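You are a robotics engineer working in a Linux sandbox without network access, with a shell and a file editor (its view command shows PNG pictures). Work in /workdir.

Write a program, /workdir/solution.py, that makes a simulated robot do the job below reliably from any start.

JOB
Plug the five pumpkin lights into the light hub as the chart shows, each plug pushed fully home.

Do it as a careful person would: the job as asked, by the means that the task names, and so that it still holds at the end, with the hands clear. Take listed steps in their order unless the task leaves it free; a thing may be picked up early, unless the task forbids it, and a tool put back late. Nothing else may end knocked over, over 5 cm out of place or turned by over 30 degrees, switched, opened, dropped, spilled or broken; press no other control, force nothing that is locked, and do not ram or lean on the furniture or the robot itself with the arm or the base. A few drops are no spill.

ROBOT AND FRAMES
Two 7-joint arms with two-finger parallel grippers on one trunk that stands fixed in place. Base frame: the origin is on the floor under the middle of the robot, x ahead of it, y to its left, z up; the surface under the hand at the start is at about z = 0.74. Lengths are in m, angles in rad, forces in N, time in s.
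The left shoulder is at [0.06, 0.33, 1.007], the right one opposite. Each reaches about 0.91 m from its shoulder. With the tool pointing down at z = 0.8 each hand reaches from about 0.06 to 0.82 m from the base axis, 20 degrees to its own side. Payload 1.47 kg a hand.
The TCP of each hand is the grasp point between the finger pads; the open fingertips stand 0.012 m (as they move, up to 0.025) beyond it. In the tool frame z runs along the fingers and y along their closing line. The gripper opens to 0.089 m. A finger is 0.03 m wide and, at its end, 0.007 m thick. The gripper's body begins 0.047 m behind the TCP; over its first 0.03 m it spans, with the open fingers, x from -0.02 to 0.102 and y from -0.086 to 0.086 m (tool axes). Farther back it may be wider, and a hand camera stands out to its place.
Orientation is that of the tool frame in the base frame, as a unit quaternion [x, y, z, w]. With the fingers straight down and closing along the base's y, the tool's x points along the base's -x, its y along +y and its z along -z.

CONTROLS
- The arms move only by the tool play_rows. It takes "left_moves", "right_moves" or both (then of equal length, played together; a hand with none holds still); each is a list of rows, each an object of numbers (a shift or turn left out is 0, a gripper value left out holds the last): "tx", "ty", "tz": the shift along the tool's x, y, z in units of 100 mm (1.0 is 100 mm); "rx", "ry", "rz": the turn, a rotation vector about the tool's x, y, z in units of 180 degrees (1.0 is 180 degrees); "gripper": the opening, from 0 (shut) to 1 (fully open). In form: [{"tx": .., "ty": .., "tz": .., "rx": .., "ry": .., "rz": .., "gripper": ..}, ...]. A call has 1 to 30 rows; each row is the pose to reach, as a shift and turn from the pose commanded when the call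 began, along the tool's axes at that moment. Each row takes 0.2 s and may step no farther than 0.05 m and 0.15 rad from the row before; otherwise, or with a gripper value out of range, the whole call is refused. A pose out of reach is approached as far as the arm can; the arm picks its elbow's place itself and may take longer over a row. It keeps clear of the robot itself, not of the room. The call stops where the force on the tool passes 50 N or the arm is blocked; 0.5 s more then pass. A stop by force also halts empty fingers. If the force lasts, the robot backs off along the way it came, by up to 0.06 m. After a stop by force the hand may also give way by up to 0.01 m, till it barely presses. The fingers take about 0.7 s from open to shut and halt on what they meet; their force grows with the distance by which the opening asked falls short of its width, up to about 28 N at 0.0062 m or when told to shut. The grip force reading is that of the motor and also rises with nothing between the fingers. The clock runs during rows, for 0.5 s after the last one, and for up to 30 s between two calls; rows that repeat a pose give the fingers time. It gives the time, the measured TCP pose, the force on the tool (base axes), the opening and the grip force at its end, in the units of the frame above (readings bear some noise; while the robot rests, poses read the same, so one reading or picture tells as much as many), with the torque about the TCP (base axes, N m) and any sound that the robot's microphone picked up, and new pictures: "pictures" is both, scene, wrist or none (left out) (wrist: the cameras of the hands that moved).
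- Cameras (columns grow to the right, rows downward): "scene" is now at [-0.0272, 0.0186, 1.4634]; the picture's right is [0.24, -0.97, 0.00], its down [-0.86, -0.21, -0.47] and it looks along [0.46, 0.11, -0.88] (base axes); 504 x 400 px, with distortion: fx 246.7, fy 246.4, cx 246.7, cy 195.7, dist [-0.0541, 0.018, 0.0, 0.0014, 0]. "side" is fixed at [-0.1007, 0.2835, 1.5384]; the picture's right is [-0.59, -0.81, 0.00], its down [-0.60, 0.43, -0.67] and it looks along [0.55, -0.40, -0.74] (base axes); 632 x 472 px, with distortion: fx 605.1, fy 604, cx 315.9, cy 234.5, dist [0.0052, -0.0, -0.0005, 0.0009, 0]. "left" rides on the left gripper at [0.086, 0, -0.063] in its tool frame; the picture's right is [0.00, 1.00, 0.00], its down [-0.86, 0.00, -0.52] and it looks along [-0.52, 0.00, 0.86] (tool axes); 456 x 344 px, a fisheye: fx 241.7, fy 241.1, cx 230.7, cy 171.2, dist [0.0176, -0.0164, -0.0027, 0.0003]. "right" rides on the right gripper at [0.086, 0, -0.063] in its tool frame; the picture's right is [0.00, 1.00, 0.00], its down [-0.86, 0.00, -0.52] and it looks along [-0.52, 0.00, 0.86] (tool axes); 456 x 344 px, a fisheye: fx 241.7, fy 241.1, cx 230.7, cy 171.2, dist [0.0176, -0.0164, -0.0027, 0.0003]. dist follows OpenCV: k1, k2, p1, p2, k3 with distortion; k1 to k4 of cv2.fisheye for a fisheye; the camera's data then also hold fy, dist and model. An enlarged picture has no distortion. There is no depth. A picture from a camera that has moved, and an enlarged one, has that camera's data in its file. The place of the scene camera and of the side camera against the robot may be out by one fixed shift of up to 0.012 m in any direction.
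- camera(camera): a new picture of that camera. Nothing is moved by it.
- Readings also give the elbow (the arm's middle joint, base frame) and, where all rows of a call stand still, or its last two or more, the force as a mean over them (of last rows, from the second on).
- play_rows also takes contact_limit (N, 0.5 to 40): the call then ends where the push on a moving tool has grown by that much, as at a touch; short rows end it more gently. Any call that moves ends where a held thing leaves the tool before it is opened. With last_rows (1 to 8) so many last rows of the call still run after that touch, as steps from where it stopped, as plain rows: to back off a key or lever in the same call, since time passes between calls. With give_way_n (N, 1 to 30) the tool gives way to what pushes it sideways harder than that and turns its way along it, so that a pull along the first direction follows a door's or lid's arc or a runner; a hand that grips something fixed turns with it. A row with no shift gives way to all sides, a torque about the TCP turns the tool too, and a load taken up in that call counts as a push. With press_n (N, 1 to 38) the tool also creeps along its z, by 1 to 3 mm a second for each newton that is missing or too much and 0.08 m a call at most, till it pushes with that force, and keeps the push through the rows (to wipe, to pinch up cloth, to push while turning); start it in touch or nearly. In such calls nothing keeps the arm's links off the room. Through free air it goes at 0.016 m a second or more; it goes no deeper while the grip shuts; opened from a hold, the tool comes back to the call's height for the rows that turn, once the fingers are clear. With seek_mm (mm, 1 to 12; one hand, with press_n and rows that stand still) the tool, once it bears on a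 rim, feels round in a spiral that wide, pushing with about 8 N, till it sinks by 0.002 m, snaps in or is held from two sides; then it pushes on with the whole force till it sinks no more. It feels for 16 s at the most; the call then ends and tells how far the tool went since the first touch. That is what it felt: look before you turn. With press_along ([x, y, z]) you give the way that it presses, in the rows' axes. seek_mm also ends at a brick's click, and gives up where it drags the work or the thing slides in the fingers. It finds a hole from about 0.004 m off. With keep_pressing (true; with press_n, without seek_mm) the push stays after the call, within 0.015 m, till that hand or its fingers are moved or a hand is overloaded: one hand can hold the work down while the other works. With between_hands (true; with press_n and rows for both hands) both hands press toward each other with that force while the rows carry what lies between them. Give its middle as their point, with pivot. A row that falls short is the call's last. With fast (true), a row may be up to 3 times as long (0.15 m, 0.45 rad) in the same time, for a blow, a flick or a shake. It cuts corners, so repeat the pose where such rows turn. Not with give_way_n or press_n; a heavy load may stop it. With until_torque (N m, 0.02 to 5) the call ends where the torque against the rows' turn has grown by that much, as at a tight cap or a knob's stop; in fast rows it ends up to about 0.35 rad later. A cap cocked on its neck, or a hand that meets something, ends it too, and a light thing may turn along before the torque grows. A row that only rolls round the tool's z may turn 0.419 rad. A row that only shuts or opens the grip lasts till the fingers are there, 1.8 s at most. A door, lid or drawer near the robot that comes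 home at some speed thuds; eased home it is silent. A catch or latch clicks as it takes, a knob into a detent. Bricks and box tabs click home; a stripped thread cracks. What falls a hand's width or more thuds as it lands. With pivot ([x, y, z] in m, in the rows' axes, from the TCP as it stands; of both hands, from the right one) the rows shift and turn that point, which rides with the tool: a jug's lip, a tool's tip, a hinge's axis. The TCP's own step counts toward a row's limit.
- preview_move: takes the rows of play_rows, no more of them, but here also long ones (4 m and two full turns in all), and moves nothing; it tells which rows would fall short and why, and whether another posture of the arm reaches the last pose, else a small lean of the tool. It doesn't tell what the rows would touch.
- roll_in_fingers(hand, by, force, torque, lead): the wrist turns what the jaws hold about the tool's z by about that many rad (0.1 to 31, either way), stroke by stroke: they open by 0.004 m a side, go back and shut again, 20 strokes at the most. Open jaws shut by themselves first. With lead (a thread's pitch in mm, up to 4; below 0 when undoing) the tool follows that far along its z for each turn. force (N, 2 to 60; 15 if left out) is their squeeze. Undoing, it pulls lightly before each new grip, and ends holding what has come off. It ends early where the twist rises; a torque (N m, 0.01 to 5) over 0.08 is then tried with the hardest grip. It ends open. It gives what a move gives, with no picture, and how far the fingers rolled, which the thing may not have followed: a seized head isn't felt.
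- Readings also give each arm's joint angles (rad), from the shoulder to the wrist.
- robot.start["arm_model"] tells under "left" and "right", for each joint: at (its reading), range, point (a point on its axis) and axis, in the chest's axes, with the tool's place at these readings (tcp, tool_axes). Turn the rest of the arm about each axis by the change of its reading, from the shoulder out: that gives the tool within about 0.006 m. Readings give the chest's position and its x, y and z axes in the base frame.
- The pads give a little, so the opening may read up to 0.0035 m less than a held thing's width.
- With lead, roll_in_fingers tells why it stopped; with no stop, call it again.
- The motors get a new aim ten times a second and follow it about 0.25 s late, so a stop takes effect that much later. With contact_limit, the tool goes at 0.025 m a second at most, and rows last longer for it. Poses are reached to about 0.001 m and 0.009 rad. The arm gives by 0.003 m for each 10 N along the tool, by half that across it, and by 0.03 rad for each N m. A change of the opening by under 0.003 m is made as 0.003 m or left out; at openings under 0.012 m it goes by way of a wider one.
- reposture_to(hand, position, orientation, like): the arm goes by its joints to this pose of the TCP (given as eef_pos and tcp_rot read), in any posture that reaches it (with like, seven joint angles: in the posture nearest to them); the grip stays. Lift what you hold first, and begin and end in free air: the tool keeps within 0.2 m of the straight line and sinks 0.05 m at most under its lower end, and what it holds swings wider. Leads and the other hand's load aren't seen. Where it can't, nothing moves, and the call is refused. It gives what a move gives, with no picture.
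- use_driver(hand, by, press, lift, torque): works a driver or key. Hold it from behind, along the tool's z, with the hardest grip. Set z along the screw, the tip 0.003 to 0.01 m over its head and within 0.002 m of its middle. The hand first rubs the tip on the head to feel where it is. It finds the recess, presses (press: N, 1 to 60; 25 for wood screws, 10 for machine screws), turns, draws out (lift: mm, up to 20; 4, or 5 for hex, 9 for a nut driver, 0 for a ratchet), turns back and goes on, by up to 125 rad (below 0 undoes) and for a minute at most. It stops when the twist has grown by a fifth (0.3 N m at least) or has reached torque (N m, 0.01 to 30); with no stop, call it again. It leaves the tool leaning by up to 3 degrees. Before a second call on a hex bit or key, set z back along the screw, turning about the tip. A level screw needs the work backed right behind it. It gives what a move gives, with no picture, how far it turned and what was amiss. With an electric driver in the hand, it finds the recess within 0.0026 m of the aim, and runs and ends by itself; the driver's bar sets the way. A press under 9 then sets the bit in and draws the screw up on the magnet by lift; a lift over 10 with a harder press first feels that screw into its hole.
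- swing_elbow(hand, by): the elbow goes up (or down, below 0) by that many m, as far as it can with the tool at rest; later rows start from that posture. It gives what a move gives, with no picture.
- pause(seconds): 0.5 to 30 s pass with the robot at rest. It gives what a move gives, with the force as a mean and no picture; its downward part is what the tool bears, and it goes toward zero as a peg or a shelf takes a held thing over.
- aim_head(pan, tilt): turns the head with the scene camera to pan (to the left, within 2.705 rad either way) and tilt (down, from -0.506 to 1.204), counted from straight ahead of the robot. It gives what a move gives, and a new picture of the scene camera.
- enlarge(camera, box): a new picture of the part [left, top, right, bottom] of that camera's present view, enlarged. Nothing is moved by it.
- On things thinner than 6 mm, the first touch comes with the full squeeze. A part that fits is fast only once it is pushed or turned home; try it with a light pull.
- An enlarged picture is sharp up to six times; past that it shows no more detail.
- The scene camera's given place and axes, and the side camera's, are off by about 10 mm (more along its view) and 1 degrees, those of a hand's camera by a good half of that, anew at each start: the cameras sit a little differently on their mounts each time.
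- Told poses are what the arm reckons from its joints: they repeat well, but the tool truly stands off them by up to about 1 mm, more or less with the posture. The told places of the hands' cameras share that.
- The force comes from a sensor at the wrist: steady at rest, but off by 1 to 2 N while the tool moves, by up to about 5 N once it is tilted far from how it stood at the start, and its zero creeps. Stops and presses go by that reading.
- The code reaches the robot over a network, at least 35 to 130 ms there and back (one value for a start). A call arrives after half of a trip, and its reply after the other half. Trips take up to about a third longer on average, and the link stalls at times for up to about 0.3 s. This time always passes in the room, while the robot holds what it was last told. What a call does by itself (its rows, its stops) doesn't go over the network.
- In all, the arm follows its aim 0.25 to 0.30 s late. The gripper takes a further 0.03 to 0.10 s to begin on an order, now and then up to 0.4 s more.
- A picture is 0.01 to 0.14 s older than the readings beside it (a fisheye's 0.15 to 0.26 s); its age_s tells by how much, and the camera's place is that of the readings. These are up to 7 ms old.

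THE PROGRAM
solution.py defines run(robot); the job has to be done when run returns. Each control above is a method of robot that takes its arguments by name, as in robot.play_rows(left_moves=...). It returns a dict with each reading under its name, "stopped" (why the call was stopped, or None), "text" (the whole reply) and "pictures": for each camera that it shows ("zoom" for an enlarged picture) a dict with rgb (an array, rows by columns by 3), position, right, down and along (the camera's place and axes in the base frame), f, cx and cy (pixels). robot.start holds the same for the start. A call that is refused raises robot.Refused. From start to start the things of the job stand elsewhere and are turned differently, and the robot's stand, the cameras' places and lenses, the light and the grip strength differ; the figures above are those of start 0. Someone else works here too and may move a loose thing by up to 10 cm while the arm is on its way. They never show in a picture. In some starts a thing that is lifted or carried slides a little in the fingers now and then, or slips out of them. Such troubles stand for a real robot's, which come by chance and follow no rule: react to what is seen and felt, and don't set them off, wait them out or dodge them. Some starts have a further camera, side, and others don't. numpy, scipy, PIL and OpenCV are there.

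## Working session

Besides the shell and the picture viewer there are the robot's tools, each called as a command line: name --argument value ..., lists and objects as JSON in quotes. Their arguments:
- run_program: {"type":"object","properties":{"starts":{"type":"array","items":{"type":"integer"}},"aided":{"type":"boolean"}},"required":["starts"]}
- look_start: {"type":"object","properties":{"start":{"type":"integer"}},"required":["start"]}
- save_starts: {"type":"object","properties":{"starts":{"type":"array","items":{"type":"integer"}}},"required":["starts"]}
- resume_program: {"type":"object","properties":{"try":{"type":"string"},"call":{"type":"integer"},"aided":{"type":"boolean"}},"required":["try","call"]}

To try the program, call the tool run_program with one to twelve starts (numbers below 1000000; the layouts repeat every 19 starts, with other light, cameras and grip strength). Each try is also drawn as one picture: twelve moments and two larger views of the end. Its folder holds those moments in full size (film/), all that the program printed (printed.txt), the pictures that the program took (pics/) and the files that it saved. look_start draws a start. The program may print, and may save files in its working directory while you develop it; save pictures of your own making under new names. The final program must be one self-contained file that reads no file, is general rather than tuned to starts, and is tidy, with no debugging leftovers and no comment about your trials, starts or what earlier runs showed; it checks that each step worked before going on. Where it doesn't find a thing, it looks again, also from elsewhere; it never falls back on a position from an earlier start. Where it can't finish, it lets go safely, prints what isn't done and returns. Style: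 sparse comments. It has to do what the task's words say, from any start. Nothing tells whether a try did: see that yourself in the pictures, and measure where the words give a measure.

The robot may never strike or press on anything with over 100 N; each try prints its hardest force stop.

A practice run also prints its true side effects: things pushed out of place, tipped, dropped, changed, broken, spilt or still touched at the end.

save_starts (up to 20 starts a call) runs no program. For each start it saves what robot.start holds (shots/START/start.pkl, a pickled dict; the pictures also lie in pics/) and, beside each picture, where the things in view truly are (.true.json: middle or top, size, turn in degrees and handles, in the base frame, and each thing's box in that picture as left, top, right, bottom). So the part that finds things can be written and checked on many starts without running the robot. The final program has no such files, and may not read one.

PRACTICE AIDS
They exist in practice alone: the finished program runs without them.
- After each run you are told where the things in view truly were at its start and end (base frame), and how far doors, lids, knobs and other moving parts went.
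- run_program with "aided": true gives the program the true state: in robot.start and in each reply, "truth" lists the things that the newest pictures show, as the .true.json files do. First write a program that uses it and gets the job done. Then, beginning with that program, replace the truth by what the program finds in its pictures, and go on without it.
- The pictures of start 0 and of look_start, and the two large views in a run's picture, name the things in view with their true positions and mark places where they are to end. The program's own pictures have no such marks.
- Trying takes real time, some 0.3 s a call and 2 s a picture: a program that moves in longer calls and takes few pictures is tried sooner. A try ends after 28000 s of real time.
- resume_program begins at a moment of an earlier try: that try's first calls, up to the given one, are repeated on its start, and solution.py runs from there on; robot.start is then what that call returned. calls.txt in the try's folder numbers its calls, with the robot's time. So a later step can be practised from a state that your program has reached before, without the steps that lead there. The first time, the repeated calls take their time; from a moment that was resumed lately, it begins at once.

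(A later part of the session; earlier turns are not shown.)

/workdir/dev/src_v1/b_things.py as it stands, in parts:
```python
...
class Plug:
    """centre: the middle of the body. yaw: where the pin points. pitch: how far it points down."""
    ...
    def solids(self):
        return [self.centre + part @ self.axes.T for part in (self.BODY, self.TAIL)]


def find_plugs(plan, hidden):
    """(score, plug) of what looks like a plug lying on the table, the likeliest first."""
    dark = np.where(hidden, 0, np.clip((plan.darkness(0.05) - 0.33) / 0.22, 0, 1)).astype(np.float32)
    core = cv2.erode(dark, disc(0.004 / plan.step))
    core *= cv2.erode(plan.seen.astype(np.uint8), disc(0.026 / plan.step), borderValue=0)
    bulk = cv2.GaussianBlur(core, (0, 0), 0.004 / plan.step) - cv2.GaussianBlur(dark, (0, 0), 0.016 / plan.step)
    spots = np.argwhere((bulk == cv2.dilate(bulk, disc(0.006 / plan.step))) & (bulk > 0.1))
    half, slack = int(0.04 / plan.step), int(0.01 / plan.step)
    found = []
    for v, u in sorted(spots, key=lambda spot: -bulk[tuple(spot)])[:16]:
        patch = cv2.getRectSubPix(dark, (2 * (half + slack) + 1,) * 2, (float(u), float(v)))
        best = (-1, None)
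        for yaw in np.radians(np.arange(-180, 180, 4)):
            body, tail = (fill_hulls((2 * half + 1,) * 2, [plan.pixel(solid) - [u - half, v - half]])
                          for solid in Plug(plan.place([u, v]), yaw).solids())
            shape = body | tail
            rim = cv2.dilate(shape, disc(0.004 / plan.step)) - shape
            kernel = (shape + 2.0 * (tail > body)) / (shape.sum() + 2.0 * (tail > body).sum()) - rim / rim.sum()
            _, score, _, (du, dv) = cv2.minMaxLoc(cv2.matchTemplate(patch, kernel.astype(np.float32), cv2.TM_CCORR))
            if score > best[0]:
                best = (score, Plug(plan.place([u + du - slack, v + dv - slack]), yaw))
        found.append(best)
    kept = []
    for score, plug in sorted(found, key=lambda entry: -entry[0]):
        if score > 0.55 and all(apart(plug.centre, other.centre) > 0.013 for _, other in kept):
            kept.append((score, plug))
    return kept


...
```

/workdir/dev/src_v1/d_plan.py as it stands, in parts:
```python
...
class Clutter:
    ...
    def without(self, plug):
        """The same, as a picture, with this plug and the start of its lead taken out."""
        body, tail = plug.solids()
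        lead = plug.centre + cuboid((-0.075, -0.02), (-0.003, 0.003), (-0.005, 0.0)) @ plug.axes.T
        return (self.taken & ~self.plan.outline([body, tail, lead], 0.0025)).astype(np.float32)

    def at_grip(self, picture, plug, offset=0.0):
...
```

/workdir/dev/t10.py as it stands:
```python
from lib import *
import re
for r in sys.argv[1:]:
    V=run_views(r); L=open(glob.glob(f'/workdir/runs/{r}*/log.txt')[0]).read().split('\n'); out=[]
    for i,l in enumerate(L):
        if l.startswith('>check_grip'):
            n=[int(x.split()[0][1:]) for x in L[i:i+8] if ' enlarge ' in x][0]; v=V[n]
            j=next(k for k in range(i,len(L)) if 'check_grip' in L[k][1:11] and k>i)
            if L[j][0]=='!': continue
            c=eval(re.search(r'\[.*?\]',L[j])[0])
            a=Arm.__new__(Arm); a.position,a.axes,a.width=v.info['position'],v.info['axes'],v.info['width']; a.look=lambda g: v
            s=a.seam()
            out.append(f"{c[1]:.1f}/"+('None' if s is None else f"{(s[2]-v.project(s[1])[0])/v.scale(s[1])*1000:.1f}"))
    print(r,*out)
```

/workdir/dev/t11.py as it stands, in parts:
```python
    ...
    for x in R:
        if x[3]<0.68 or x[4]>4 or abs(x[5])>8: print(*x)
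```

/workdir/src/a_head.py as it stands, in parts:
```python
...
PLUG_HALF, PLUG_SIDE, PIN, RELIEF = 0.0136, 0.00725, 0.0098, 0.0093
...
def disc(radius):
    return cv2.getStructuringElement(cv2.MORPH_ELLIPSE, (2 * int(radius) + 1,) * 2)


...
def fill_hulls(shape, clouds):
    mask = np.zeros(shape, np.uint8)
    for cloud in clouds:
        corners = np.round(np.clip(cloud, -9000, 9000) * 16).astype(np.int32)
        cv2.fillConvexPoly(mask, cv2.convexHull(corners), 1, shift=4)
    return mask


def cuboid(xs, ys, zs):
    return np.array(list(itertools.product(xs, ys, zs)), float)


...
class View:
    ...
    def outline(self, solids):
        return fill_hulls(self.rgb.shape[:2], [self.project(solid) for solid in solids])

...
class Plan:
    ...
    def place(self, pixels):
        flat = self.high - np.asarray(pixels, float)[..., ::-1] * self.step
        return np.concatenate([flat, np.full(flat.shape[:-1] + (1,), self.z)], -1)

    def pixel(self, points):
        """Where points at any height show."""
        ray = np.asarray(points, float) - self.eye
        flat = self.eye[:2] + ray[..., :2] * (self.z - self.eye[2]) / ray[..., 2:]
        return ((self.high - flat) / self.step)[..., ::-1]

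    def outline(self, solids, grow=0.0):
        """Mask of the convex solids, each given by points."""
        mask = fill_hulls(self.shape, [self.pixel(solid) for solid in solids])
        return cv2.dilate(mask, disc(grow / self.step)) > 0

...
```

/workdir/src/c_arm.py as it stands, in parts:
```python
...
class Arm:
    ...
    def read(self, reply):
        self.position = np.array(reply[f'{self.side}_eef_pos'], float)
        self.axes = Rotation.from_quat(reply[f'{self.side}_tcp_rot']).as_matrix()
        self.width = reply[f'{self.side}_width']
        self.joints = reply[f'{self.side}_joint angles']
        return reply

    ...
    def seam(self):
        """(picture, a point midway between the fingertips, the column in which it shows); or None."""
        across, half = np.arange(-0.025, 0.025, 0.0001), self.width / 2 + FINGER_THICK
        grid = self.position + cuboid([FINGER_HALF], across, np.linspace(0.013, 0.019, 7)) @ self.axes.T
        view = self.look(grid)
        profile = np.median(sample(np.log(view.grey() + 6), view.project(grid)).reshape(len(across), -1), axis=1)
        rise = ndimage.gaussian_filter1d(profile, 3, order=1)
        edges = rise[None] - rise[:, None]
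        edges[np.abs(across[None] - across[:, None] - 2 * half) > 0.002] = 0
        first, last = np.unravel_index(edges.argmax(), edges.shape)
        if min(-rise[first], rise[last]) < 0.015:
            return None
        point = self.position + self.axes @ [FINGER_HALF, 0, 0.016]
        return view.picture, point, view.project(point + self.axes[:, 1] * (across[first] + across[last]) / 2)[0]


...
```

```bash
cd /workdir; sed -i 's/np.linspace(0.013, 0.019, 7)/np.linspace(0.019, 0.023, 5)/; s/\[FINGER_HALF, 0, 0.016\]/[FINGER_HALF, 0, 0.021]/' src/c_arm.py; python3 dev/t10.py $(cd runs; ls -d 01[34]*) | awk '{printf "%s; ", $0}' | sed 's/01[34]_start//g'
python3 - <<'E'
def sub(f,a,b):
    s=open(f).read(); assert s.count(a)==1,(f,a,s.count(a)); open(f,'w').write(s.replace(a,b))
B='src/b_things.py'
sub(B,'''            body, tail = (fill_hulls((2 * half + 1,) * 2, [plan.pixel(solid) - [u - half, v - half]])
                          for solid in Plug(plan.place([u, v]), yaw).solids())
            shape = body | tail
            rim = cv2.dilate(shape, disc(0.004 / plan.step)) - shape
            kernel = (shape + 2.0 * (tail > body)) / (shape.sum() + 2.0 * (tail > body).sum()) - rim / rim.sum()
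            _, score, _, (du, dv) = cv2.minMaxLoc(cv2.matchTemplate(patch, kernel.astype(np.float32), cv2.TM_CCORR))
''','''            plug = Plug(plan.place([u, v]), yaw)
            body, tail, lead = (fill_hulls((2 * half + 1,) * 2, [plan.pixel(solid) - [u - half, v - half]])
                                for solid in plug.solids() + [plug.lead(0.034, 0.0012)])
            shape = body | tail | lead
            rim = cv2.dilate(shape, disc(0.004 / plan.step)) - shape
            weight = shape + 2.0 * (shape > body)
            kernel = weight / weight.sum() - 0.8 * rim / rim.sum()
            _, score, _, (du, dv) = cv2.minMaxLoc(cv2.matchTemplate(patch, kernel.astype(np.float32), cv2.TM_CCORR))
            score += 0.02 * (np.cos(yaw) - 1)
''')
sub(B,'''        return [self.centre + part @ self.axes.T for part in (self.BODY, self.TAIL)]
''','''        return [self.centre + part @ self.axes.T for part in (self.BODY, self.TAIL)]

    def lead(self, length, half):
        """A box round the start of the lead, up to this far behind the plug's middle."""
        return self.centre + cuboid((-length, -PLUG_HALF), (-half, half), (-0.002, 0.0)) @ self.axes.T
''')
sub('src/d_plan.py','''        body, tail = plug.solids()
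        lead = plug.centre + cuboid((-0.075, -0.02), (-0.003, 0.003), (-0.005, 0.0)) @ plug.axes.T
        return (self.taken & ~self.plan.outline([body, tail, lead], 0.0025)).astype(np.float32)
''','''        return (self.taken & ~self.plan.outline(plug.solids() + [plug.lead(0.075, 0.003)], 0.0025)).astype(np.float32)
''')
E
echo; sed -i 's/Pool(4)/Pool(2)/; s/x\[3\]<0.68/x[3]<0.74/' dev/t11.py; python3 dev/t11.py $(cd runs; ls -d 01[34]* | grep -v 13$)
```

```text
0 1.2/1.3 1.3/1.3 1.4/1.5 1.1/1.2 1.3/1.4; 1 -0.2/-0.1 -0.1/-0.2 -0.1/-0.1 -0.6/None -0.3/-0.3; 2 0.2/0.2 -0.1/-0.1 0.1/0.1 0.0/-0.0 -0.0/None; 3 0.8/1.4 1.0/1.5 1.1/1.5 1.8/1.8 0.6/None; 4 0.0/0.1 0.2/0.3 0.2/0.3 -0.1/-0.0 0.0/0.1; 6 0.8/0.6 1.0/0.9 1.0/None 0.8/None 1.4/1.2; 7; 8 -0.7/-0.9 -0.8/-1.0 -0.7/-0.9 -0.6/None -0.8/None; 9 1.7/1.8 1.8/2.0 1.7/1.8 1.6/1.7 2.0/2.1; 10 -1.4/None -1.5/None -1.5/-1.6 -1.4/None -1.4/-1.7 -1.2/-1.2; 11 2.2/2.4 2.3/2.4 2.3/2.4 2.3/2.4 2.5/None 1.8/2.1 0.5/2.2 2.0/2.2; 12 0.2/0.3 0.3/0.3 0.6/0.6 0.3/0.4 0.3/None; 13 3.6/3.8; 14 0.7/0.5 0.6/0.4 0.6/0.5 0.5/0.4 0.3/None; 15 0.7/0.9 0.8/1.0 0.8/1.0 0.7/0.9 0.5/None; 16 0.8/0.7 0.6/0.5 0.6/0.5 0.4/0.4 0.6/None; 17 -0.5/-0.4 -0.4/-0.2 -0.4/-0.3 -0.7/-0.6 -0.6/None; 18 -0.7/-0.5 -0.4/-0.4 -0.2/-0.1 -0.9/-0.9 -0.6/-0.6; 6 0.9/0.7 0.9/0.8 0.8/0.6 0.9/None 0.7/0.6; 7 0.9/1.0 0.9/1.0 1.0/1.1 0.7/0.8 0.7/None; 
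421 median score 0.86
013_start6 7 blue 0.89 106 -30
013_start6 8 blue 0 99 99
014_start11 0 orange 0.7 1 -2
014_start11 1 orange 0.65 3 2
014_start11 2 orange 0.65 1 -2
014_start11 3 orange 0.66 1 -2
014_start11 9 orange 0.73 5 12
014_start11 10 orange 0.68 8 12
014_start12 7 FALSE 0.57 99 99
014_start18 3 green 0.72 1 1
```

```bash
cd /workdir; grep -h -B1 "^<check_grip" runs/014*/log.txt | grep -o "share.*" | sort | uniq -c | head -5 | tr '\n' ' '; echo; grep -h -A5 "^>pick" runs/01[34]*/log.txt | grep -o "share.*" | sort | uniq -c | head -12 | tr '\n' ' '; echo; grep -h "^<inspect" runs/014*/log.txt | grep -o "(-\?[0-9.]*," | tr -d '(,' | sort -n | awk '{a[NR]=$1} END{print a[1],a[int(NR*.05)],a[int(NR/2)],a[int(NR*.95)],a[NR-1],a[NR]}'; grep -c "^>draw_back" runs/014*/log.txt | tr '\n' ' '; sed -n '/def rise/,/def survey/p;/def best_spot/,$p' src/e_job.py | head -5 >/dev/null; grep -h "contact_limit': 38" runs/014*/log.txt | cut -c1-200; grep -h "contact_limit': 5}.*TOUCH" runs/01[34]*/log.txt | grep -v " r n17.*\[54[78]" | cut -c1-160
```

```text
      1 share 0.57       1 share 0.72       3 share 0.93       2 share 0.97      48 share 1.00 
      1 share 0.97      54 share 1.00 
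-0.9 -0.6 -0.3 0.1 0.7 4.2
runs/014_start10/log.txt:1 runs/014_start11/log.txt:2 runs/014_start12/log.txt:0 runs/014_start13/log.txt:0 runs/014_start14/log.txt:0 runs/014_start15/log.txt:0 runs/014_start16/log.txt:0 runs/014_start17/log.txt:0 runs/014_start18/log.txt:0 runs/014_start6/log.txt:0 runs/014_start7/log.txt:0   #262 t374.0 r n29 {'contact_limit': 38} [645.2, -173.2, 803.6] [0.0, -11.0, -0.3] F[-3.7, -0.8, 2.1] w0.0147 g28.0 j[0.0, 0.6, 0.3, -2.6] row 16 (right hand): TOUCH
  #290 t418.3 r n29 {'contact_limit': 38} [645.7, -173.2, 794.7] [0.0, -9.3, -0.5] F[-4.9, -1.6, 3.3] w0.0152 g27.8 j[0.1, 0.6, 0.2, -2.7] row 27 (right hand): TOUCH
  #318 t458.5 r n29 {'contact_limit': 38} [648.4, -173.3, 798.0] [-0.0, 1.5, -0.6] F[-6.5, -1.6, 3.3] w0.0147 g28.0 j[0.0, 0.7, 0.3, -2.8] heard: snap row 21 (right hand): TOUCH
  #230 t319.8 r n17 {'contact_limit': 5} [500.0, -152.1, 772.5] [-4.9, 0.1, 0.1] F[-0.8, 0.2, 2.8] w0.0213 g0.1 j[0.2, 0.3, 0.2, -2.6] row 17 (right hand): TOUC
  #214 t297.7 r n17 {'contact_limit': 5} [544.7, -34.6, 777.2] [-1.4, -0.1, -0.3] F[0.1, 0.2, -0.5] w0.0216 g0.0 j[0.4, 0.6, 0.2, -2.5] row 16 (right hand): TOU
  #256 t358.4 r n17 {'contact_limit': 5} [522.5, -71.0, 777.2] [0.5, -0.0, 0.1] F[0.4, 0.2, -0.3] w0.0224 g0.1 j[0.3, 0.5, 0.2, -2.5] row 16 (right hand): TOUCH
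```

```bash
cd /workdir && ls && wc -l src/* && cat dev/build.sh && cat src/a_head.py
```

```text
__pycache__
data
dev
pics
runs
shots
solution.py
src
start0
  331 src/a_head.py
  237 src/b_things.py
  137 src/c_arm.py
   65 src/d_plan.py
  417 src/e_job.py
 1187 total
#!/bin/sh
cd /workdir
cat src/[a-y]_*.py > solution.py
[ "$1" = final ] || cat dev/debug_tail.py >> solution.py
python3 -m py_compile solution.py && wc -l solution.py
"""Plug the five pumpkin lights into the light hub as the chart shows."""
import functools
import itertools

import cv2
import numpy as np
from scipy import ndimage
from scipy.optimize import least_squares
from scipy.sparse import csr_matrix
from scipy.sparse.csgraph import dijkstra
from scipy.spatial import cKDTree
from scipy.spatial.transform import Rotation

# Sizes of the parts, in metres.
TABLE = 0.74
PORT_HEIGHT, PORT_PITCH = 0.038, 0.036
HUB_HALF, HUB_DEPTH, HUB_HEIGHT = 0.122, 0.06, 0.075
PLUG_HALF, PLUG_SIDE, PIN, RELIEF = 0.0136, 0.00725, 0.0098, 0.0093
PUMPKIN_RADIUS = 0.0345
LEAD_LENGTH = {'orange': 0.675, 'white': 0.497, 'green': 0.312, 'blue': 0.331, 'yellow': 0.524}
COLOURS = tuple(LEAD_LENGTH)
UP = np.array([0.0, 0.0, 1.0])


class Trouble(Exception):
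    """A step did not work."""


def heading(yaw):
    return np.array([np.cos(yaw), np.sin(yaw), 0.0])


def leftward(yaw):
    return np.array([-np.sin(yaw), np.cos(yaw), 0.0])


def wrap(angle):
    return (angle + np.pi) % (2 * np.pi) - np.pi


def at_height(point, z):
    return np.array([point[0], point[1], z])


def apart(a, b):
    return float(np.hypot(a[0] - b[0], a[1] - b[1]))


def disc(radius):
    return cv2.getStructuringElement(cv2.MORPH_ELLIPSE, (2 * int(radius) + 1,) * 2)


def sample(image, pixels):
    return ndimage.map_coordinates(image, [pixels[..., 1], pixels[..., 0]], order=1, mode='nearest')


def fill_hulls(shape, clouds):
    mask = np.zeros(shape, np.uint8)
    for cloud in clouds:
        corners = np.round(np.clip(cloud, -9000, 9000) * 16).astype(np.int32)
        cv2.fillConvexPoly(mask, cv2.convexHull(corners), 1, shift=4)
    return mask


def cuboid(xs, ys, zs):
    return np.array(list(itertools.product(xs, ys, zs)), float)


# ---------------------------------------------------------------- pictures

class View:
    """A picture and its camera.

    mount: the camera's error (shift, turn) in its own axes. screens: solids that block the view.
    """

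    def __init__(self, picture, mount=np.zeros(6), screens=()):
        self.picture, self.screens = picture, screens
        self.rgb = picture['rgb']
        self.size = np.array(self.rgb.shape[1::-1])
        self.focal = np.array([picture['f'], picture.get('fy', picture['f'])])
        self.middle = np.array([picture['cx'], picture['cy']])
        told = np.array([picture['right'], picture['down'], picture['along']], float)
        self.origin = np.array(picture['position'], float) + mount[:3] @ told
        self.axes = Rotation.from_rotvec(mount[3:]).as_matrix().T @ told

    def project(self, points):
        local = (np.asarray(points, float) - self.origin) @ self.axes.T
        flat, depth = local[..., :2], local[..., 2:]
        k = self.picture.get('dist')
        if self.picture.get('model') == 'fisheye':
            r = np.linalg.norm(flat, axis=-1, keepdims=True) + 1e-12
            t = np.arctan2(r, depth)
            flat = flat / r * t * (1 + k[0] * t**2 + k[1] * t**4 + k[2] * t**6 + k[3] * t**8)
        else:
            flat = flat / np.maximum(depth, 1e-3)
            if k is not None:
                r2 = (flat**2).sum(-1, keepdims=True)
                flat = flat * (1 + k[0] * r2 + k[1] * r2**2)
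        return flat * self.focal + self.middle

    def on_level(self, pixels, z):
        """Where the rays of an enlarged picture meet the height z."""
        flat = (np.reshape(pixels, (-1, 2)) - self.middle) / self.focal
        rays = np.c_[flat, np.ones(len(flat))] @ self.axes
        return self.origin + rays * ((z - self.origin[2]) / np.minimum(rays[:, 2:], -1e-3))

    def sees(self, points, margin=2):
        pixels = self.project(points)
        return np.all((pixels > margin) & (pixels < self.size - 1 - margin), axis=-1)

    def outline(self, solids):
        return fill_hulls(self.rgb.shape[:2], [self.project(solid) for solid in solids])

    def box(self, points):
        """The part of the picture that holds these points."""
        pixels = self.project(points)
        low = np.clip(pixels.min(0), 0, self.size - 24)
        return np.r_[low, np.clip(pixels.max(0), low + 24, self.size)].astype(int).tolist()

    def scale(self, point):
        """Pixels per metre at that point."""
        return self.focal[0] / max((point - self.origin) @ self.axes[2], 0.02)

    def grey(self, blur=0.7):
        return cv2.GaussianBlur(self.rgb.astype(np.float32).mean(2), (0, 0), blur)


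class Plan:
    """Views laid flat on the height z and joined; +x is up, +y to the left."""

    def __init__(self, views, z, low, high, step=0.001):
        self.z, self.step, self.high = z, step, np.array(high[:2], float)
        self.eye = np.mean([view.origin for view in views], axis=0)
        rows, columns = np.ceil((self.high - low[:2]) / step).astype(int)
        self.shape = (rows, columns)
        self.points = self.place(np.stack(np.meshgrid(np.arange(columns), np.arange(rows)), -1))
        total, weight = np.zeros((rows, columns, 3), np.float32), np.zeros(self.shape, np.float32)
        for view in views:
            pixels = view.project(self.points).astype(np.float32)
            share = np.clip(np.minimum(pixels, view.size - 1 - pixels).min(-1), 0, 30).astype(np.float32)
            share *= 1 - cv2.remap(view.outline(view.screens), pixels, None, cv2.INTER_NEAREST)
            shrink = view.scale(self.points[rows // 2, columns // 2]) * step
            source = cv2.GaussianBlur(view.rgb, (0, 0), 0.35 * shrink) if shrink > 1.6 else view.rgb
            share *= shrink**4
            total += cv2.remap(source, pixels, None, cv2.INTER_LINEAR) * share[..., None]
            weight += share
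        self.seen = weight > 0
        self.rgb = total / np.maximum(weight, 1e-6)[..., None]
        if self.seen.any():
            self.rgb[~self.seen] = np.median(self.rgb[self.seen], axis=0)

    def place(self, pixels):
        flat = self.high - np.asarray(pixels, float)[..., ::-1] * self.step
        return np.concatenate([flat, np.full(flat.shape[:-1] + (1,), self.z)], -1)

    def pixel(self, points):
        """Where points at any height show."""
        ray = np.asarray(points, float) - self.eye
        flat = self.eye[:2] + ray[..., :2] * (self.z - self.eye[2]) / ray[..., 2:]
        return ((self.high - flat) / self.step)[..., ::-1]

    def outline(self, solids, grow=0.0):
        """Mask of the convex solids, each given by points."""
        mask = fill_hulls(self.shape, [self.pixel(solid) for solid in solids])
        return cv2.dilate(mask, disc(grow / self.step)) > 0

    def darkness(self, width):
        """0 to 1: how much darker than their surroundings things narrower than width are."""
        bright = cv2.GaussianBlur(self.rgb.max(2), (0, 0), 0.6)
        around = cv2.morphologyEx(bright, cv2.MORPH_CLOSE, disc(width / 2 / self.step))
        return 1 - bright / np.maximum(around, 1)


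def colour_masks(rgb, white):
    balanced = (rgb / white).astype(np.float32)
    hue, saturation, value = cv2.split(cv2.cvtColor(balanced, cv2.COLOR_RGB2HSV))
    return {'orange': ((hue < 27) | (hue > 345)) & (saturation > 0.6) & (value > 0.25),
            'yellow': (hue > 35) & (hue < 62) & (saturation > 0.65) & (value > 0.3),
            'green': (hue > 70) & (hue < 170) & (saturation > 0.17) & (value > 0.2),
            'blue': (hue > 200) & (hue < 260) & (saturation > 0.35) & (value > 0.17),
            'white': (saturation < 0.2) & (value > 0.42)}


# ---------------------------------------------------------------- hub and chart

class Hub:
    """centre: between ports 3 and 4, on the front face. yaw: the way that a plug goes in."""

    def __init__(self, centre, yaw):
        self.centre, self.yaw = np.array(centre, float), float(yaw)
        self.inward, self.left = heading(yaw), leftward(yaw)
        self.ports = self.centre + np.outer((2.5 - np.arange(6)) * PORT_PITCH, self.left)
        self.table = self.centre[2] - PORT_HEIGHT

    def point(self, inward, left, height):
        return at_height(self.centre + inward * self.inward + left * self.left, self.table + height)

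    def area(self, inward, left, height=(0.0,)):
        return np.array([self.point(*corner) for corner in cuboid(inward, left, height)])

    def local(self, points):
        return (np.asarray(points) - self.centre) @ np.array([self.inward, self.left]).T

    def solid(self):
        return self.area((0, HUB_DEPTH), (-HUB_HALF, HUB_HALF), (0, HUB_HEIGHT))

    def white(self, views):
        """The colour of the hub's top in these views."""
        top = self.area(np.linspace(0.01, 0.04, 5), np.linspace(-0.1, 0.1, 30), [HUB_HEIGHT])
        found = [view.rgb[v, u] for view in views for u, v in view.project(top[view.sees(top)]).astype(int)]
        return np.percentile(found, 60, axis=0)


def port_dots(view, z):
    """Pixels of the dark round dots that have a port's size, were they at the height z."""
    scale = view.scale(view.on_level(view.size / 2, z)[0])
    grey = view.grey()
    dark = 1 - grey / np.maximum(cv2.morphologyEx(grey, cv2.MORPH_CLOSE, disc(max(4, scale * 0.006))), 1)
    count, labels, stats, _ = cv2.connectedComponentsWithStats((dark > 0.33).astype(np.uint8))
    dots = []
    for label in range(1, count):
        x, y, w, h, area = stats[label]
        if area < 6 or min(x, y) < 3 or x + w > view.size[0] - 3 or y + h > view.size[1] - 3:
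            continue
        window = np.s_[y - 3:y + h + 3, x - 3:x + w + 3]
        blob = labels[window] == label
        short, long = 2 * np.sqrt(np.linalg.eigvalsh(np.cov(np.nonzero(blob), bias=True) + np.eye(2) / 12))
        radius = long / view.scale(view.on_level([x + w / 2, y + h / 2], z)[0])
        if 0.0017 < radius < 0.0045 and long < 2.6 * short and area > 0.9 * np.pi * short * long:
            weight = np.clip(dark[window] - 0.12, 0, 0.4) * ndimage.binary_dilation(blob, iterations=2)
            v, u = ndimage.center_of_mass(weight)
            dots.append((u + x - 3, v + y - 3))
    return np.reshape(dots, (-1, 2))


def find_hub(views):
    """The row of six ports, or None."""
    z = TABLE + PORT_HEIGHT
    dots = np.vstack([view.on_level(port_dots(view, z), z) for view in views])
    if len(dots) < 6:
        return None
    tree, best, least = cKDTree(dots), None, 0.003
    for pair in tree.query_pairs(5.4 * PORT_PITCH):
        first, last = sorted(dots[list(pair)], key=lambda dot: -dot[1])
        span = first - last
        yaw = np.arctan2(-span[0], span[1])
        if np.linalg.norm(span) < 4.6 * PORT_PITCH or abs(yaw) > 0.8:
            continue
        miss = tree.query(np.linspace(first, last, 6))[0].max()
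        if miss < least:
            best, least = Hub((first + last) / 2, yaw), miss
    return best


def match_ports(view, hub, tolerance):
    """(port indices, their pixels) for the dots that lie where the hub's ports should."""
    dots = port_dots(view, hub.centre[2])
    if not len(dots):
        return np.zeros(0, int), dots
    gaps, nearest = cKDTree(view.on_level(dots, hub.centre[2])).query(hub.ports)
    return np.nonzero(gaps < tolerance)[0], dots[nearest[gaps < tolerance]]


def hub_as_seen(view, hub):
    """The hub, shifted to where its empty ports show in this view."""
    ports, pixels = match_ports(view, hub, 0.004)
    if not len(ports):
        return hub
    return Hub(hub.centre + np.median(view.on_level(pixels, hub.centre[2]) - hub.ports[ports], axis=0), hub.yaw)


def adjust(sightings, hub, height_spread, seams=()):
    """Fit the camera's mounting error and the hub's place; gives the miss in pixels too.

    sightings: (picture, ports, their pixels). seams: (picture, a point between the fingers, its column).
    """
    spread = np.array([0.008] * 3 + [0.012] * 3 + [0.05, 0.05, height_spread, 0.2])

    def unpack(x):
        return x[:6], Hub(hub.centre + x[6:9], hub.yaw + x[9])

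    def misses(x):
        mount, fitted = unpack(x)
        seen = [(View(picture, mount).project(fitted.ports[ports]) - pixels).ravel() / 0.4
                for picture, ports, pixels in sightings]
        seen += [(View(picture, mount).project(point)[:1] - column) / 0.4 for picture, point, column in seams]
        return np.concatenate(seen + [x / spread])

    fit = least_squares(misses, np.zeros(10), x_scale=1e-3, loss='soft_l1', f_scale=2.0)
    return *unpack(fit.x), 0.4 * float(np.sqrt(np.mean(fit.fun[:-10]**2)))


def read_chart(view, distance):
    """{colour: port index}, by following the line from each of the chart's six dots; or None."""
    grey = view.grey(0.6)
    scale = view.focal[0] / distance
    dark = 1 - grey / np.maximum(cv2.morphologyEx(grey, cv2.MORPH_CLOSE, disc(scale * 0.016)), 1)
    depth = cv2.distanceTransform((dark > 0.4).astype(np.uint8), cv2.DIST_L2, 5)
    tops = (depth == cv2.dilate(depth, disc(scale * 0.008))) & (depth > scale * 0.005)
    peaks = cv2.connectedComponentsWithStats(tops.astype(np.uint8))[3][1:]
    circle = np.array([heading(a)[:2] for a in np.linspace(0, 2 * np.pi, 24, endpoint=False)])
    rings = peaks[:, None] + circle * 1.8 * sample(depth, peaks)[:, None, None]
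    dots = peaks[(sample(dark, rings) < 0.3).mean(1) > 0.64]
    if len(dots) < 6:
        return None
    tree, rows = cKDTree(dots), []
    for first, last in itertools.permutations(dots, 2):
        span = last - first
        pitch = np.linalg.norm(span) / 5
        if span[0] > abs(span[1]) and 0.04 < pitch / scale < 0.09:
            gaps, nearest = tree.query(np.linspace(first, last, 6))
            if gaps.max() < 0.25 * pitch:
                rows.append((gaps.sum() / pitch, dots[nearest], pitch, span))
    for _, row, pitch, span in sorted(rows, key=lambda found: found[0]):
        upward = np.arctan2(-span[0], span[1])
        paper = (row[1:] + row[:-1]) / 2 + heading(upward)[:2] * 0.8 * pitch
        masks = colour_masks(view.rgb, np.median([sample(view.rgb[..., c], paper) for c in range(3)], axis=1))
        ways = np.array([heading(upward + a)[:2] for a in np.linspace(-1.1, 1.1, 111)])
        ports = {}
        for port, dot in enumerate(row):
            line = sample(dark, dot + ways[:, None] * np.linspace(0.25, 0.9, 20)[:, None] * pitch)
            strength = np.percentile(line, 20, axis=1)
            if strength.max() > 0.3:
                beyond = dot + ways[strength.argmax()] * np.linspace(1.0, 2.4, 50)[:, None] * pitch
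                share = {c: sample(masks[c].astype(np.float32), beyond).mean() for c in COLOURS if c != 'white'}
                colour = max(share, key=share.get)
                ports.setdefault(colour if share[colour] > 0.15 else 'white', []).append(port)
        if len(ports) == len(COLOURS) and all(len(found) == 1 for found in ports.values()):
            return {colour: found[0] for colour, found in ports.items()}
    return None
```

```bash
cd /workdir && cat src/b_things.py
```

```text
# ---------------------------------------------------------------- pumpkins, plugs and leads

def pumpkin_solid(centre, table):
    return np.array([at_height(centre, table + 0.029 + 0.029 * np.sin(b)) + heading(a) * PUMPKIN_RADIUS * np.cos(b)**0.55
                     for a in np.linspace(0, 2 * np.pi, 16, endpoint=False) for b in np.linspace(-1.4, 1.4, 7)]
                    + [at_height(centre, table + 0.074)])


def find_pumpkins(views, hub):
    """{colour: centre} of the pumpkins that show."""
    plan = Plan(views, hub.table + 0.029, hub.centre - [0.28, 0.58, 0], hub.centre + [0.2, 0.58, 0], 0.002)
    masks = colour_masks(plan.rgb, hub.white(views))
    free = plan.seen & ~plan.outline([hub.solid()], 0.003)
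    reach = np.hypot(*np.mgrid[-30:31, -30:31]) * plan.step
    inner, ring = reach < 0.034, (reach > 0.046) & (reach < 0.058)
    found = {}
    for colour in COLOURS:
        mask = (masks[colour] & free).astype(np.uint8)
        mask = cv2.morphologyEx(mask, cv2.MORPH_CLOSE, disc(4)).astype(np.float32)
        score = cv2.filter2D(mask, -1, inner / inner.sum() - 1.2 * ring / ring.sum())
        score -= cv2.filter2D(1.0 - plan.seen, -1, 0.6 * ring / ring.sum())
        v, u = np.unravel_index(score.argmax(), score.shape)
        if score[v, u] < 0.45:
            continue
        centre = plan.place([u, v])
        shape = plan.outline([pumpkin_solid(centre, hub.table)[:-1]]).astype(np.float32)
        shape = cv2.getRectSubPix(shape, (71, 71), (float(u), float(v)))
        fit = cv2.filter2D(mask, -1, shape - 0.5 * cv2.dilate(shape, disc(3)) * (1 - shape))
        fit[score < 0.6 * score[v, u]] = 0
        v, u = np.nonzero(fit > 0.99 * fit.max())
        found[colour] = plan.place([u.mean(), v.mean()])
        free &= ~plan.outline([pumpkin_solid(found[colour], hub.table)])
    return found


class Plug:
    """centre: the middle of the body. yaw: where the pin points. pitch: how far it points down."""

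    ROUND = np.array([(np.cos(a), np.sin(a)) for a in np.linspace(0, 2 * np.pi, 16, endpoint=False)])
    CORNER = 0.0023
    BALL = np.array([(np.sin(b), np.cos(b) * np.cos(a), np.cos(b) * np.sin(a))
                     for a in np.linspace(0, 2 * np.pi, 16, endpoint=False) for b in np.linspace(-1.57, 1.57, 9)])
    BODY = (cuboid((-1, 1), (-1, 1), (-1, 1))[:, None]
            * (np.array([PLUG_HALF, PLUG_SIDE, PLUG_SIDE]) - CORNER) + BALL * CORNER).reshape(-1, 3)
    TAIL = np.vstack([np.c_[np.full(16, -PLUG_HALF), ROUND * 0.0046],
                      np.c_[np.full(16, -PLUG_HALF - RELIEF), ROUND * 0.0029]])

    def __init__(self, centre, yaw, pitch=0.0, roll=0.0):
        self.centre, self.yaw, self.pitch, self.roll = np.array(centre, float), yaw, pitch, roll
        self.axes = Rotation.from_euler('ZYX', [yaw, pitch, roll]).as_matrix()

    def along(self, distance):
        return self.centre + self.axes[:, 0] * distance

    def solids(self):
        return [self.centre + part @ self.axes.T for part in (self.BODY, self.TAIL)]

    def lead(self, length, half):
        """A box round the start of the lead, up to this far behind the plug's middle."""
        return self.centre + cuboid((-length, -PLUG_HALF), (-half, half), (-0.002, 0.0)) @ self.axes.T


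def find_plugs(plan, hidden):
    """(score, plug) of what looks like a plug lying on the table, the likeliest first."""
    dark = np.where(hidden, 0, np.clip((plan.darkness(0.05) - 0.33) / 0.22, 0, 1)).astype(np.float32)
    core = cv2.erode(dark, disc(0.004 / plan.step))
    core *= cv2.erode(plan.seen.astype(np.uint8), disc(0.026 / plan.step), borderValue=0)
    bulk = cv2.GaussianBlur(core, (0, 0), 0.004 / plan.step) - cv2.GaussianBlur(dark, (0, 0), 0.016 / plan.step)
    spots = np.argwhere((bulk == cv2.dilate(bulk, disc(0.006 / plan.step))) & (bulk > 0.1))
    half, slack = int(0.04 / plan.step), int(0.01 / plan.step)
    found = []
    for v, u in sorted(spots, key=lambda spot: -bulk[tuple(spot)])[:16]:
        patch = cv2.getRectSubPix(dark, (2 * (half + slack) + 1,) * 2, (float(u), float(v)))
        best = (-1, None)
        for yaw in np.radians(np.arange(-180, 180, 4)):
            plug = Plug(plan.place([u, v]), yaw)
            body, tail, lead = (fill_hulls((2 * half + 1,) * 2, [plan.pixel(solid) - [u - half, v - half]])
                                for solid in plug.solids() + [plug.lead(0.034, 0.0012)])
            shape = body | tail | lead
            rim = cv2.dilate(shape, disc(0.004 / plan.step)) - shape
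            weight = shape + 2.0 * (shape > body)
            kernel = weight / weight.sum() - 0.8 * rim / rim.sum()
            _, score, _, (du, dv) = cv2.minMaxLoc(cv2.matchTemplate(patch, kernel.astype(np.float32), cv2.TM_CCORR))
            score += 0.02 * (np.cos(yaw) - 1)
            if score > best[0]:
                best = (score, Plug(plan.place([u + du - slack, v + dv - slack]), yaw))
        found.append(best)
    kept = []
    for score, plug in sorted(found, key=lambda entry: -entry[0]):
        if score > 0.55 and all(apart(plug.centre, other.centre) > 0.013 for _, other in kept):
            kept.append((score, plug))
    return kept


def spaced(points, gap):
    """Indices of points, the first ones preferred, that keep this gap from each other."""
    tree, taken, kept = cKDTree(points), np.zeros(len(points), bool), []
    for index, point in enumerate(points):
        if not taken[index]:
            kept.append(index)
            taken[tree.query_ball_point(point, gap)] = True
    return kept


def trace_leads(plan, hidden, plugs, pumpkins):
    """{(plug index, colour): (strain, path)}: the smoothest dark line from each plug to each pumpkin."""
    dark = np.where(hidden, 0, np.clip((plan.darkness(0.025) - 0.22) / 0.26, 0, 1)).astype(np.float32)
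    ridge = cv2.GaussianBlur(dark, (0, 0), 0.0015 / plan.step)
    pixels = np.argwhere(ridge > 0.4)
    pixels = pixels[np.argsort(-ridge[tuple(pixels.T)])][:, ::-1]
    covered = np.argwhere(hidden[::6, ::6])[:, ::-1] * 6
    nodes = plan.place(np.vstack([pixels[spaced(pixels, 0.003 / plan.step)], covered]))[:, :2]
    toll = np.where(hidden, 600, 4000 * np.clip(0.8 - dark, 0, 1)) + 20

    pairs = cKDTree(nodes).query_pairs(0.017, output_type='ndarray')
    pairs = pairs[np.linalg.norm(nodes[pairs[:, 0]] - nodes[pairs[:, 1]], axis=1) > 0.008]
    start, end = np.vstack([pairs, pairs[:, ::-1]]).T
    span = nodes[end] - nodes[start]
    length, way = np.linalg.norm(span, axis=1), np.arctan2(span[:, 1], span[:, 0])
    along = nodes[start, None] + span[:, None] * np.linspace(0.05, 0.95, 10)[:, None]
    fare = length * sample(toll, ((plan.high - along) / plan.step)[..., ::-1]).mean(1)

    count = len(start)
    links = (csr_matrix((np.ones(count), (np.arange(count), end)), (count, len(nodes)))
             @ csr_matrix((np.ones(count), (start, np.arange(count))), (len(nodes), count))).tocoo()
    bend = wrap(way[links.col] - way[links.row])
    rows, columns, bend = (values[np.abs(bend) < 0.9] for values in (links.row, links.col, bend))
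    rows, columns = [rows], [columns]
    costs = [2 * bend**2 / (length[rows[0]] + length[columns[0]]) + fare[columns[0]]]
    tails = [plan.place(plan.pixel(plug.along(-PLUG_HALF - RELIEF - 0.003)))[:2] for plug in plugs]
    for index, (plug, tail) in enumerate(zip(plugs, tails)):
        offset = (nodes[start] - tail) @ plug.axes[:2, :2]
        near = np.nonzero((offset[:, 0] < 0.001) & (offset[:, 0] > -0.012) & (np.abs(offset[:, 1]) < 0.006))[0]
        rows.append(np.full(len(near), count + index))
        columns.append(near)
        costs.append(wrap(way[near] - plug.yaw - np.pi)**2 / 0.015 + (offset[near, 1] / 0.001)**2 + fare[near])
    graph = csr_matrix((np.concatenate(costs), (np.concatenate(rows), np.concatenate(columns))),
                       (count + len(plugs),) * 2)
    strain, before = dijkstra(graph, indices=count + np.arange(len(plugs)), return_predecessors=True)

    leads = {}
    for colour, centre in pumpkins.items():
        inward = centre[:2] - nodes[end]
        gap = np.linalg.norm(inward, axis=1)
        aim = wrap(np.arctan2(inward[:, 1], inward[:, 0]) - way)
        arrival = np.where(gap < PUMPKIN_RADIUS + 0.022, aim**2 / 0.005, np.inf)
        for index, tail in enumerate(tails):
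            total = strain[index, :count] + arrival
            step = int(total.argmin())
            if np.isfinite(total[step]):
                cost, path = total[step], [centre[:2] - inward[step] / gap[step] * PUMPKIN_RADIUS, nodes[end[step]]]
                while step < count:
                    path.append(nodes[start[step]])
                    step = before[index, step]
                leads[index, colour] = (float(cost), np.array(path + [tail])[::-1])
    return leads


def path_length(path):
    return float(np.linalg.norm(np.diff(path, axis=0), axis=1).sum())


def pairings(leads, plugs, pumpkins, before):
    """(doubt, {colour: plug index}), the best first.

    Likely are smooth leads of the right lengths that seldom cross, and plugs near where they lay before.
    """
    ranked = []
    for order in itertools.permutations(range(len(plugs)), len(pumpkins)):
        pairs = list(zip(order, pumpkins))
        if all(pair in leads for pair in pairs):
            wrong = np.array([path_length(leads[index, colour][1]) - LEAD_LENGTH[colour] for index, colour in pairs])
            ends = [sorted((plugs[index].centre[1], pumpkins[colour][1])) for index, colour in pairs]
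            crossings = sum(a[0] < b[0] < a[1] < b[1] for a, b in itertools.permutations(ends, 2))
            moved = np.array([apart(plugs[index].centre, before[colour].centre)
                              for index, colour in pairs if colour in before])
            doubt = (sum(leads[pair][0] for pair in pairs) / 4 + 6 * np.log1p((wrong / 0.014)**2).sum()
                     + 4 * crossings + 12 * np.log1p((moved / 0.02)**2).sum())
            ranked.append((doubt, dict(zip(pumpkins, order))))
    return sorted(ranked, key=lambda entry: entry[0])


def plug_edges(view, plug):
    """Points of the plug's outline in its own frame, and the outward normals in the picture."""
    hulls = []
    for part, solid in zip((Plug.BODY, Plug.TAIL), plug.solids()):
        pixels = view.project(solid).astype(np.float32)
        corners = cv2.convexHull(pixels, returnPoints=False)[:, 0]
        hulls.append((part[corners], pixels[corners]))
    gap = 0.001 * view.scale(plug.centre)
    points, normals = [], []
    for (part, pixels), (_, other) in zip(hulls, hulls[::-1]):
        part, pixels = np.vstack([part, part[:1]]), np.vstack([pixels, pixels[:1]])
        run = np.r_[0, np.cumsum(np.linalg.norm(np.diff(pixels, axis=0), axis=1))]
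        for where in np.arange(0, run[-1], gap):
            k = np.searchsorted(run, where, 'right') - 1
            share = (where - run[k]) / (run[k + 1] - run[k])
            point, pixel = (a[k] + share * (a[k + 1] - a[k]) for a in (part, pixels))
            side = (pixels[k + 1] - pixels[k]) / (run[k + 1] - run[k])
            if (cv2.pointPolygonTest(other, tuple(map(float, pixel)), True) < -0.5 * gap
                    and point[0] > 0.0005 - PLUG_HALF - RELIEF):
                points.append(point)
                normals.append([side[1], -side[0]])
    return np.array(points), np.array(normals)


def fit_plug(view, make, spread, reaches=(0.004, 0.003, 0.002, 0.001, 0.001)):
    """Fit make(x) to the outline seen; spread: how far each x may stray. Gives the share of outline found too."""
    red = cv2.GaussianBlur(view.rgb[..., 0].astype(np.float32), (0, 0), 0.8) + 6
    screened = view.outline(view.screens).astype(np.float32)
    x, spread = np.zeros(len(spread)), np.array(spread)
    for reach in reaches:
        plug = make(x)
        points, normals = plug_edges(view, plug)
        scale = view.scale(plug.centre)
        pixels = view.project(plug.centre + points @ plug.axes.T)
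        open_to_view = view.sees(plug.centre + points @ plug.axes.T, 6) & (sample(screened, pixels) < 0.5)
        steps = np.arange(-reach * scale - 2, reach * scale + 2.1, 0.5)
        profile = sample(red, pixels[:, None] + normals[:, None] * steps[:, None])
        rise, ratio, steps = profile[:, 8:] - profile[:, :-8], profile[:, 8:] / profile[:, :-8], steps[4:-4]
        rise *= np.abs(steps - steps[ratio.argmax(1), None]) < 3.1
        weight = np.clip(rise - 0.6 * rise.max(1, keepdims=True), 0, None) + 1e-9
        targets = pixels + normals * (weight @ steps / weight.sum(1))[:, None]
        good = open_to_view & (ratio.max(1) > 1.2)

        def misses(trial):
            moved = make(trial)
            found = view.project(moved.centre + points[good] @ moved.axes.T)
            return ((found - targets[good]) * normals[good]).sum(1) / scale / 0.0003

        def residuals(trial):
            return np.r_[np.arcsinh(misses(trial) * 0.001 / reach) * 0.5, trial / spread]

        x = least_squares(residuals, x, x_scale=spread).x
    return make(x), float((np.abs(misses(x)) < 2).sum() / max(open_to_view.sum(), 12))
```

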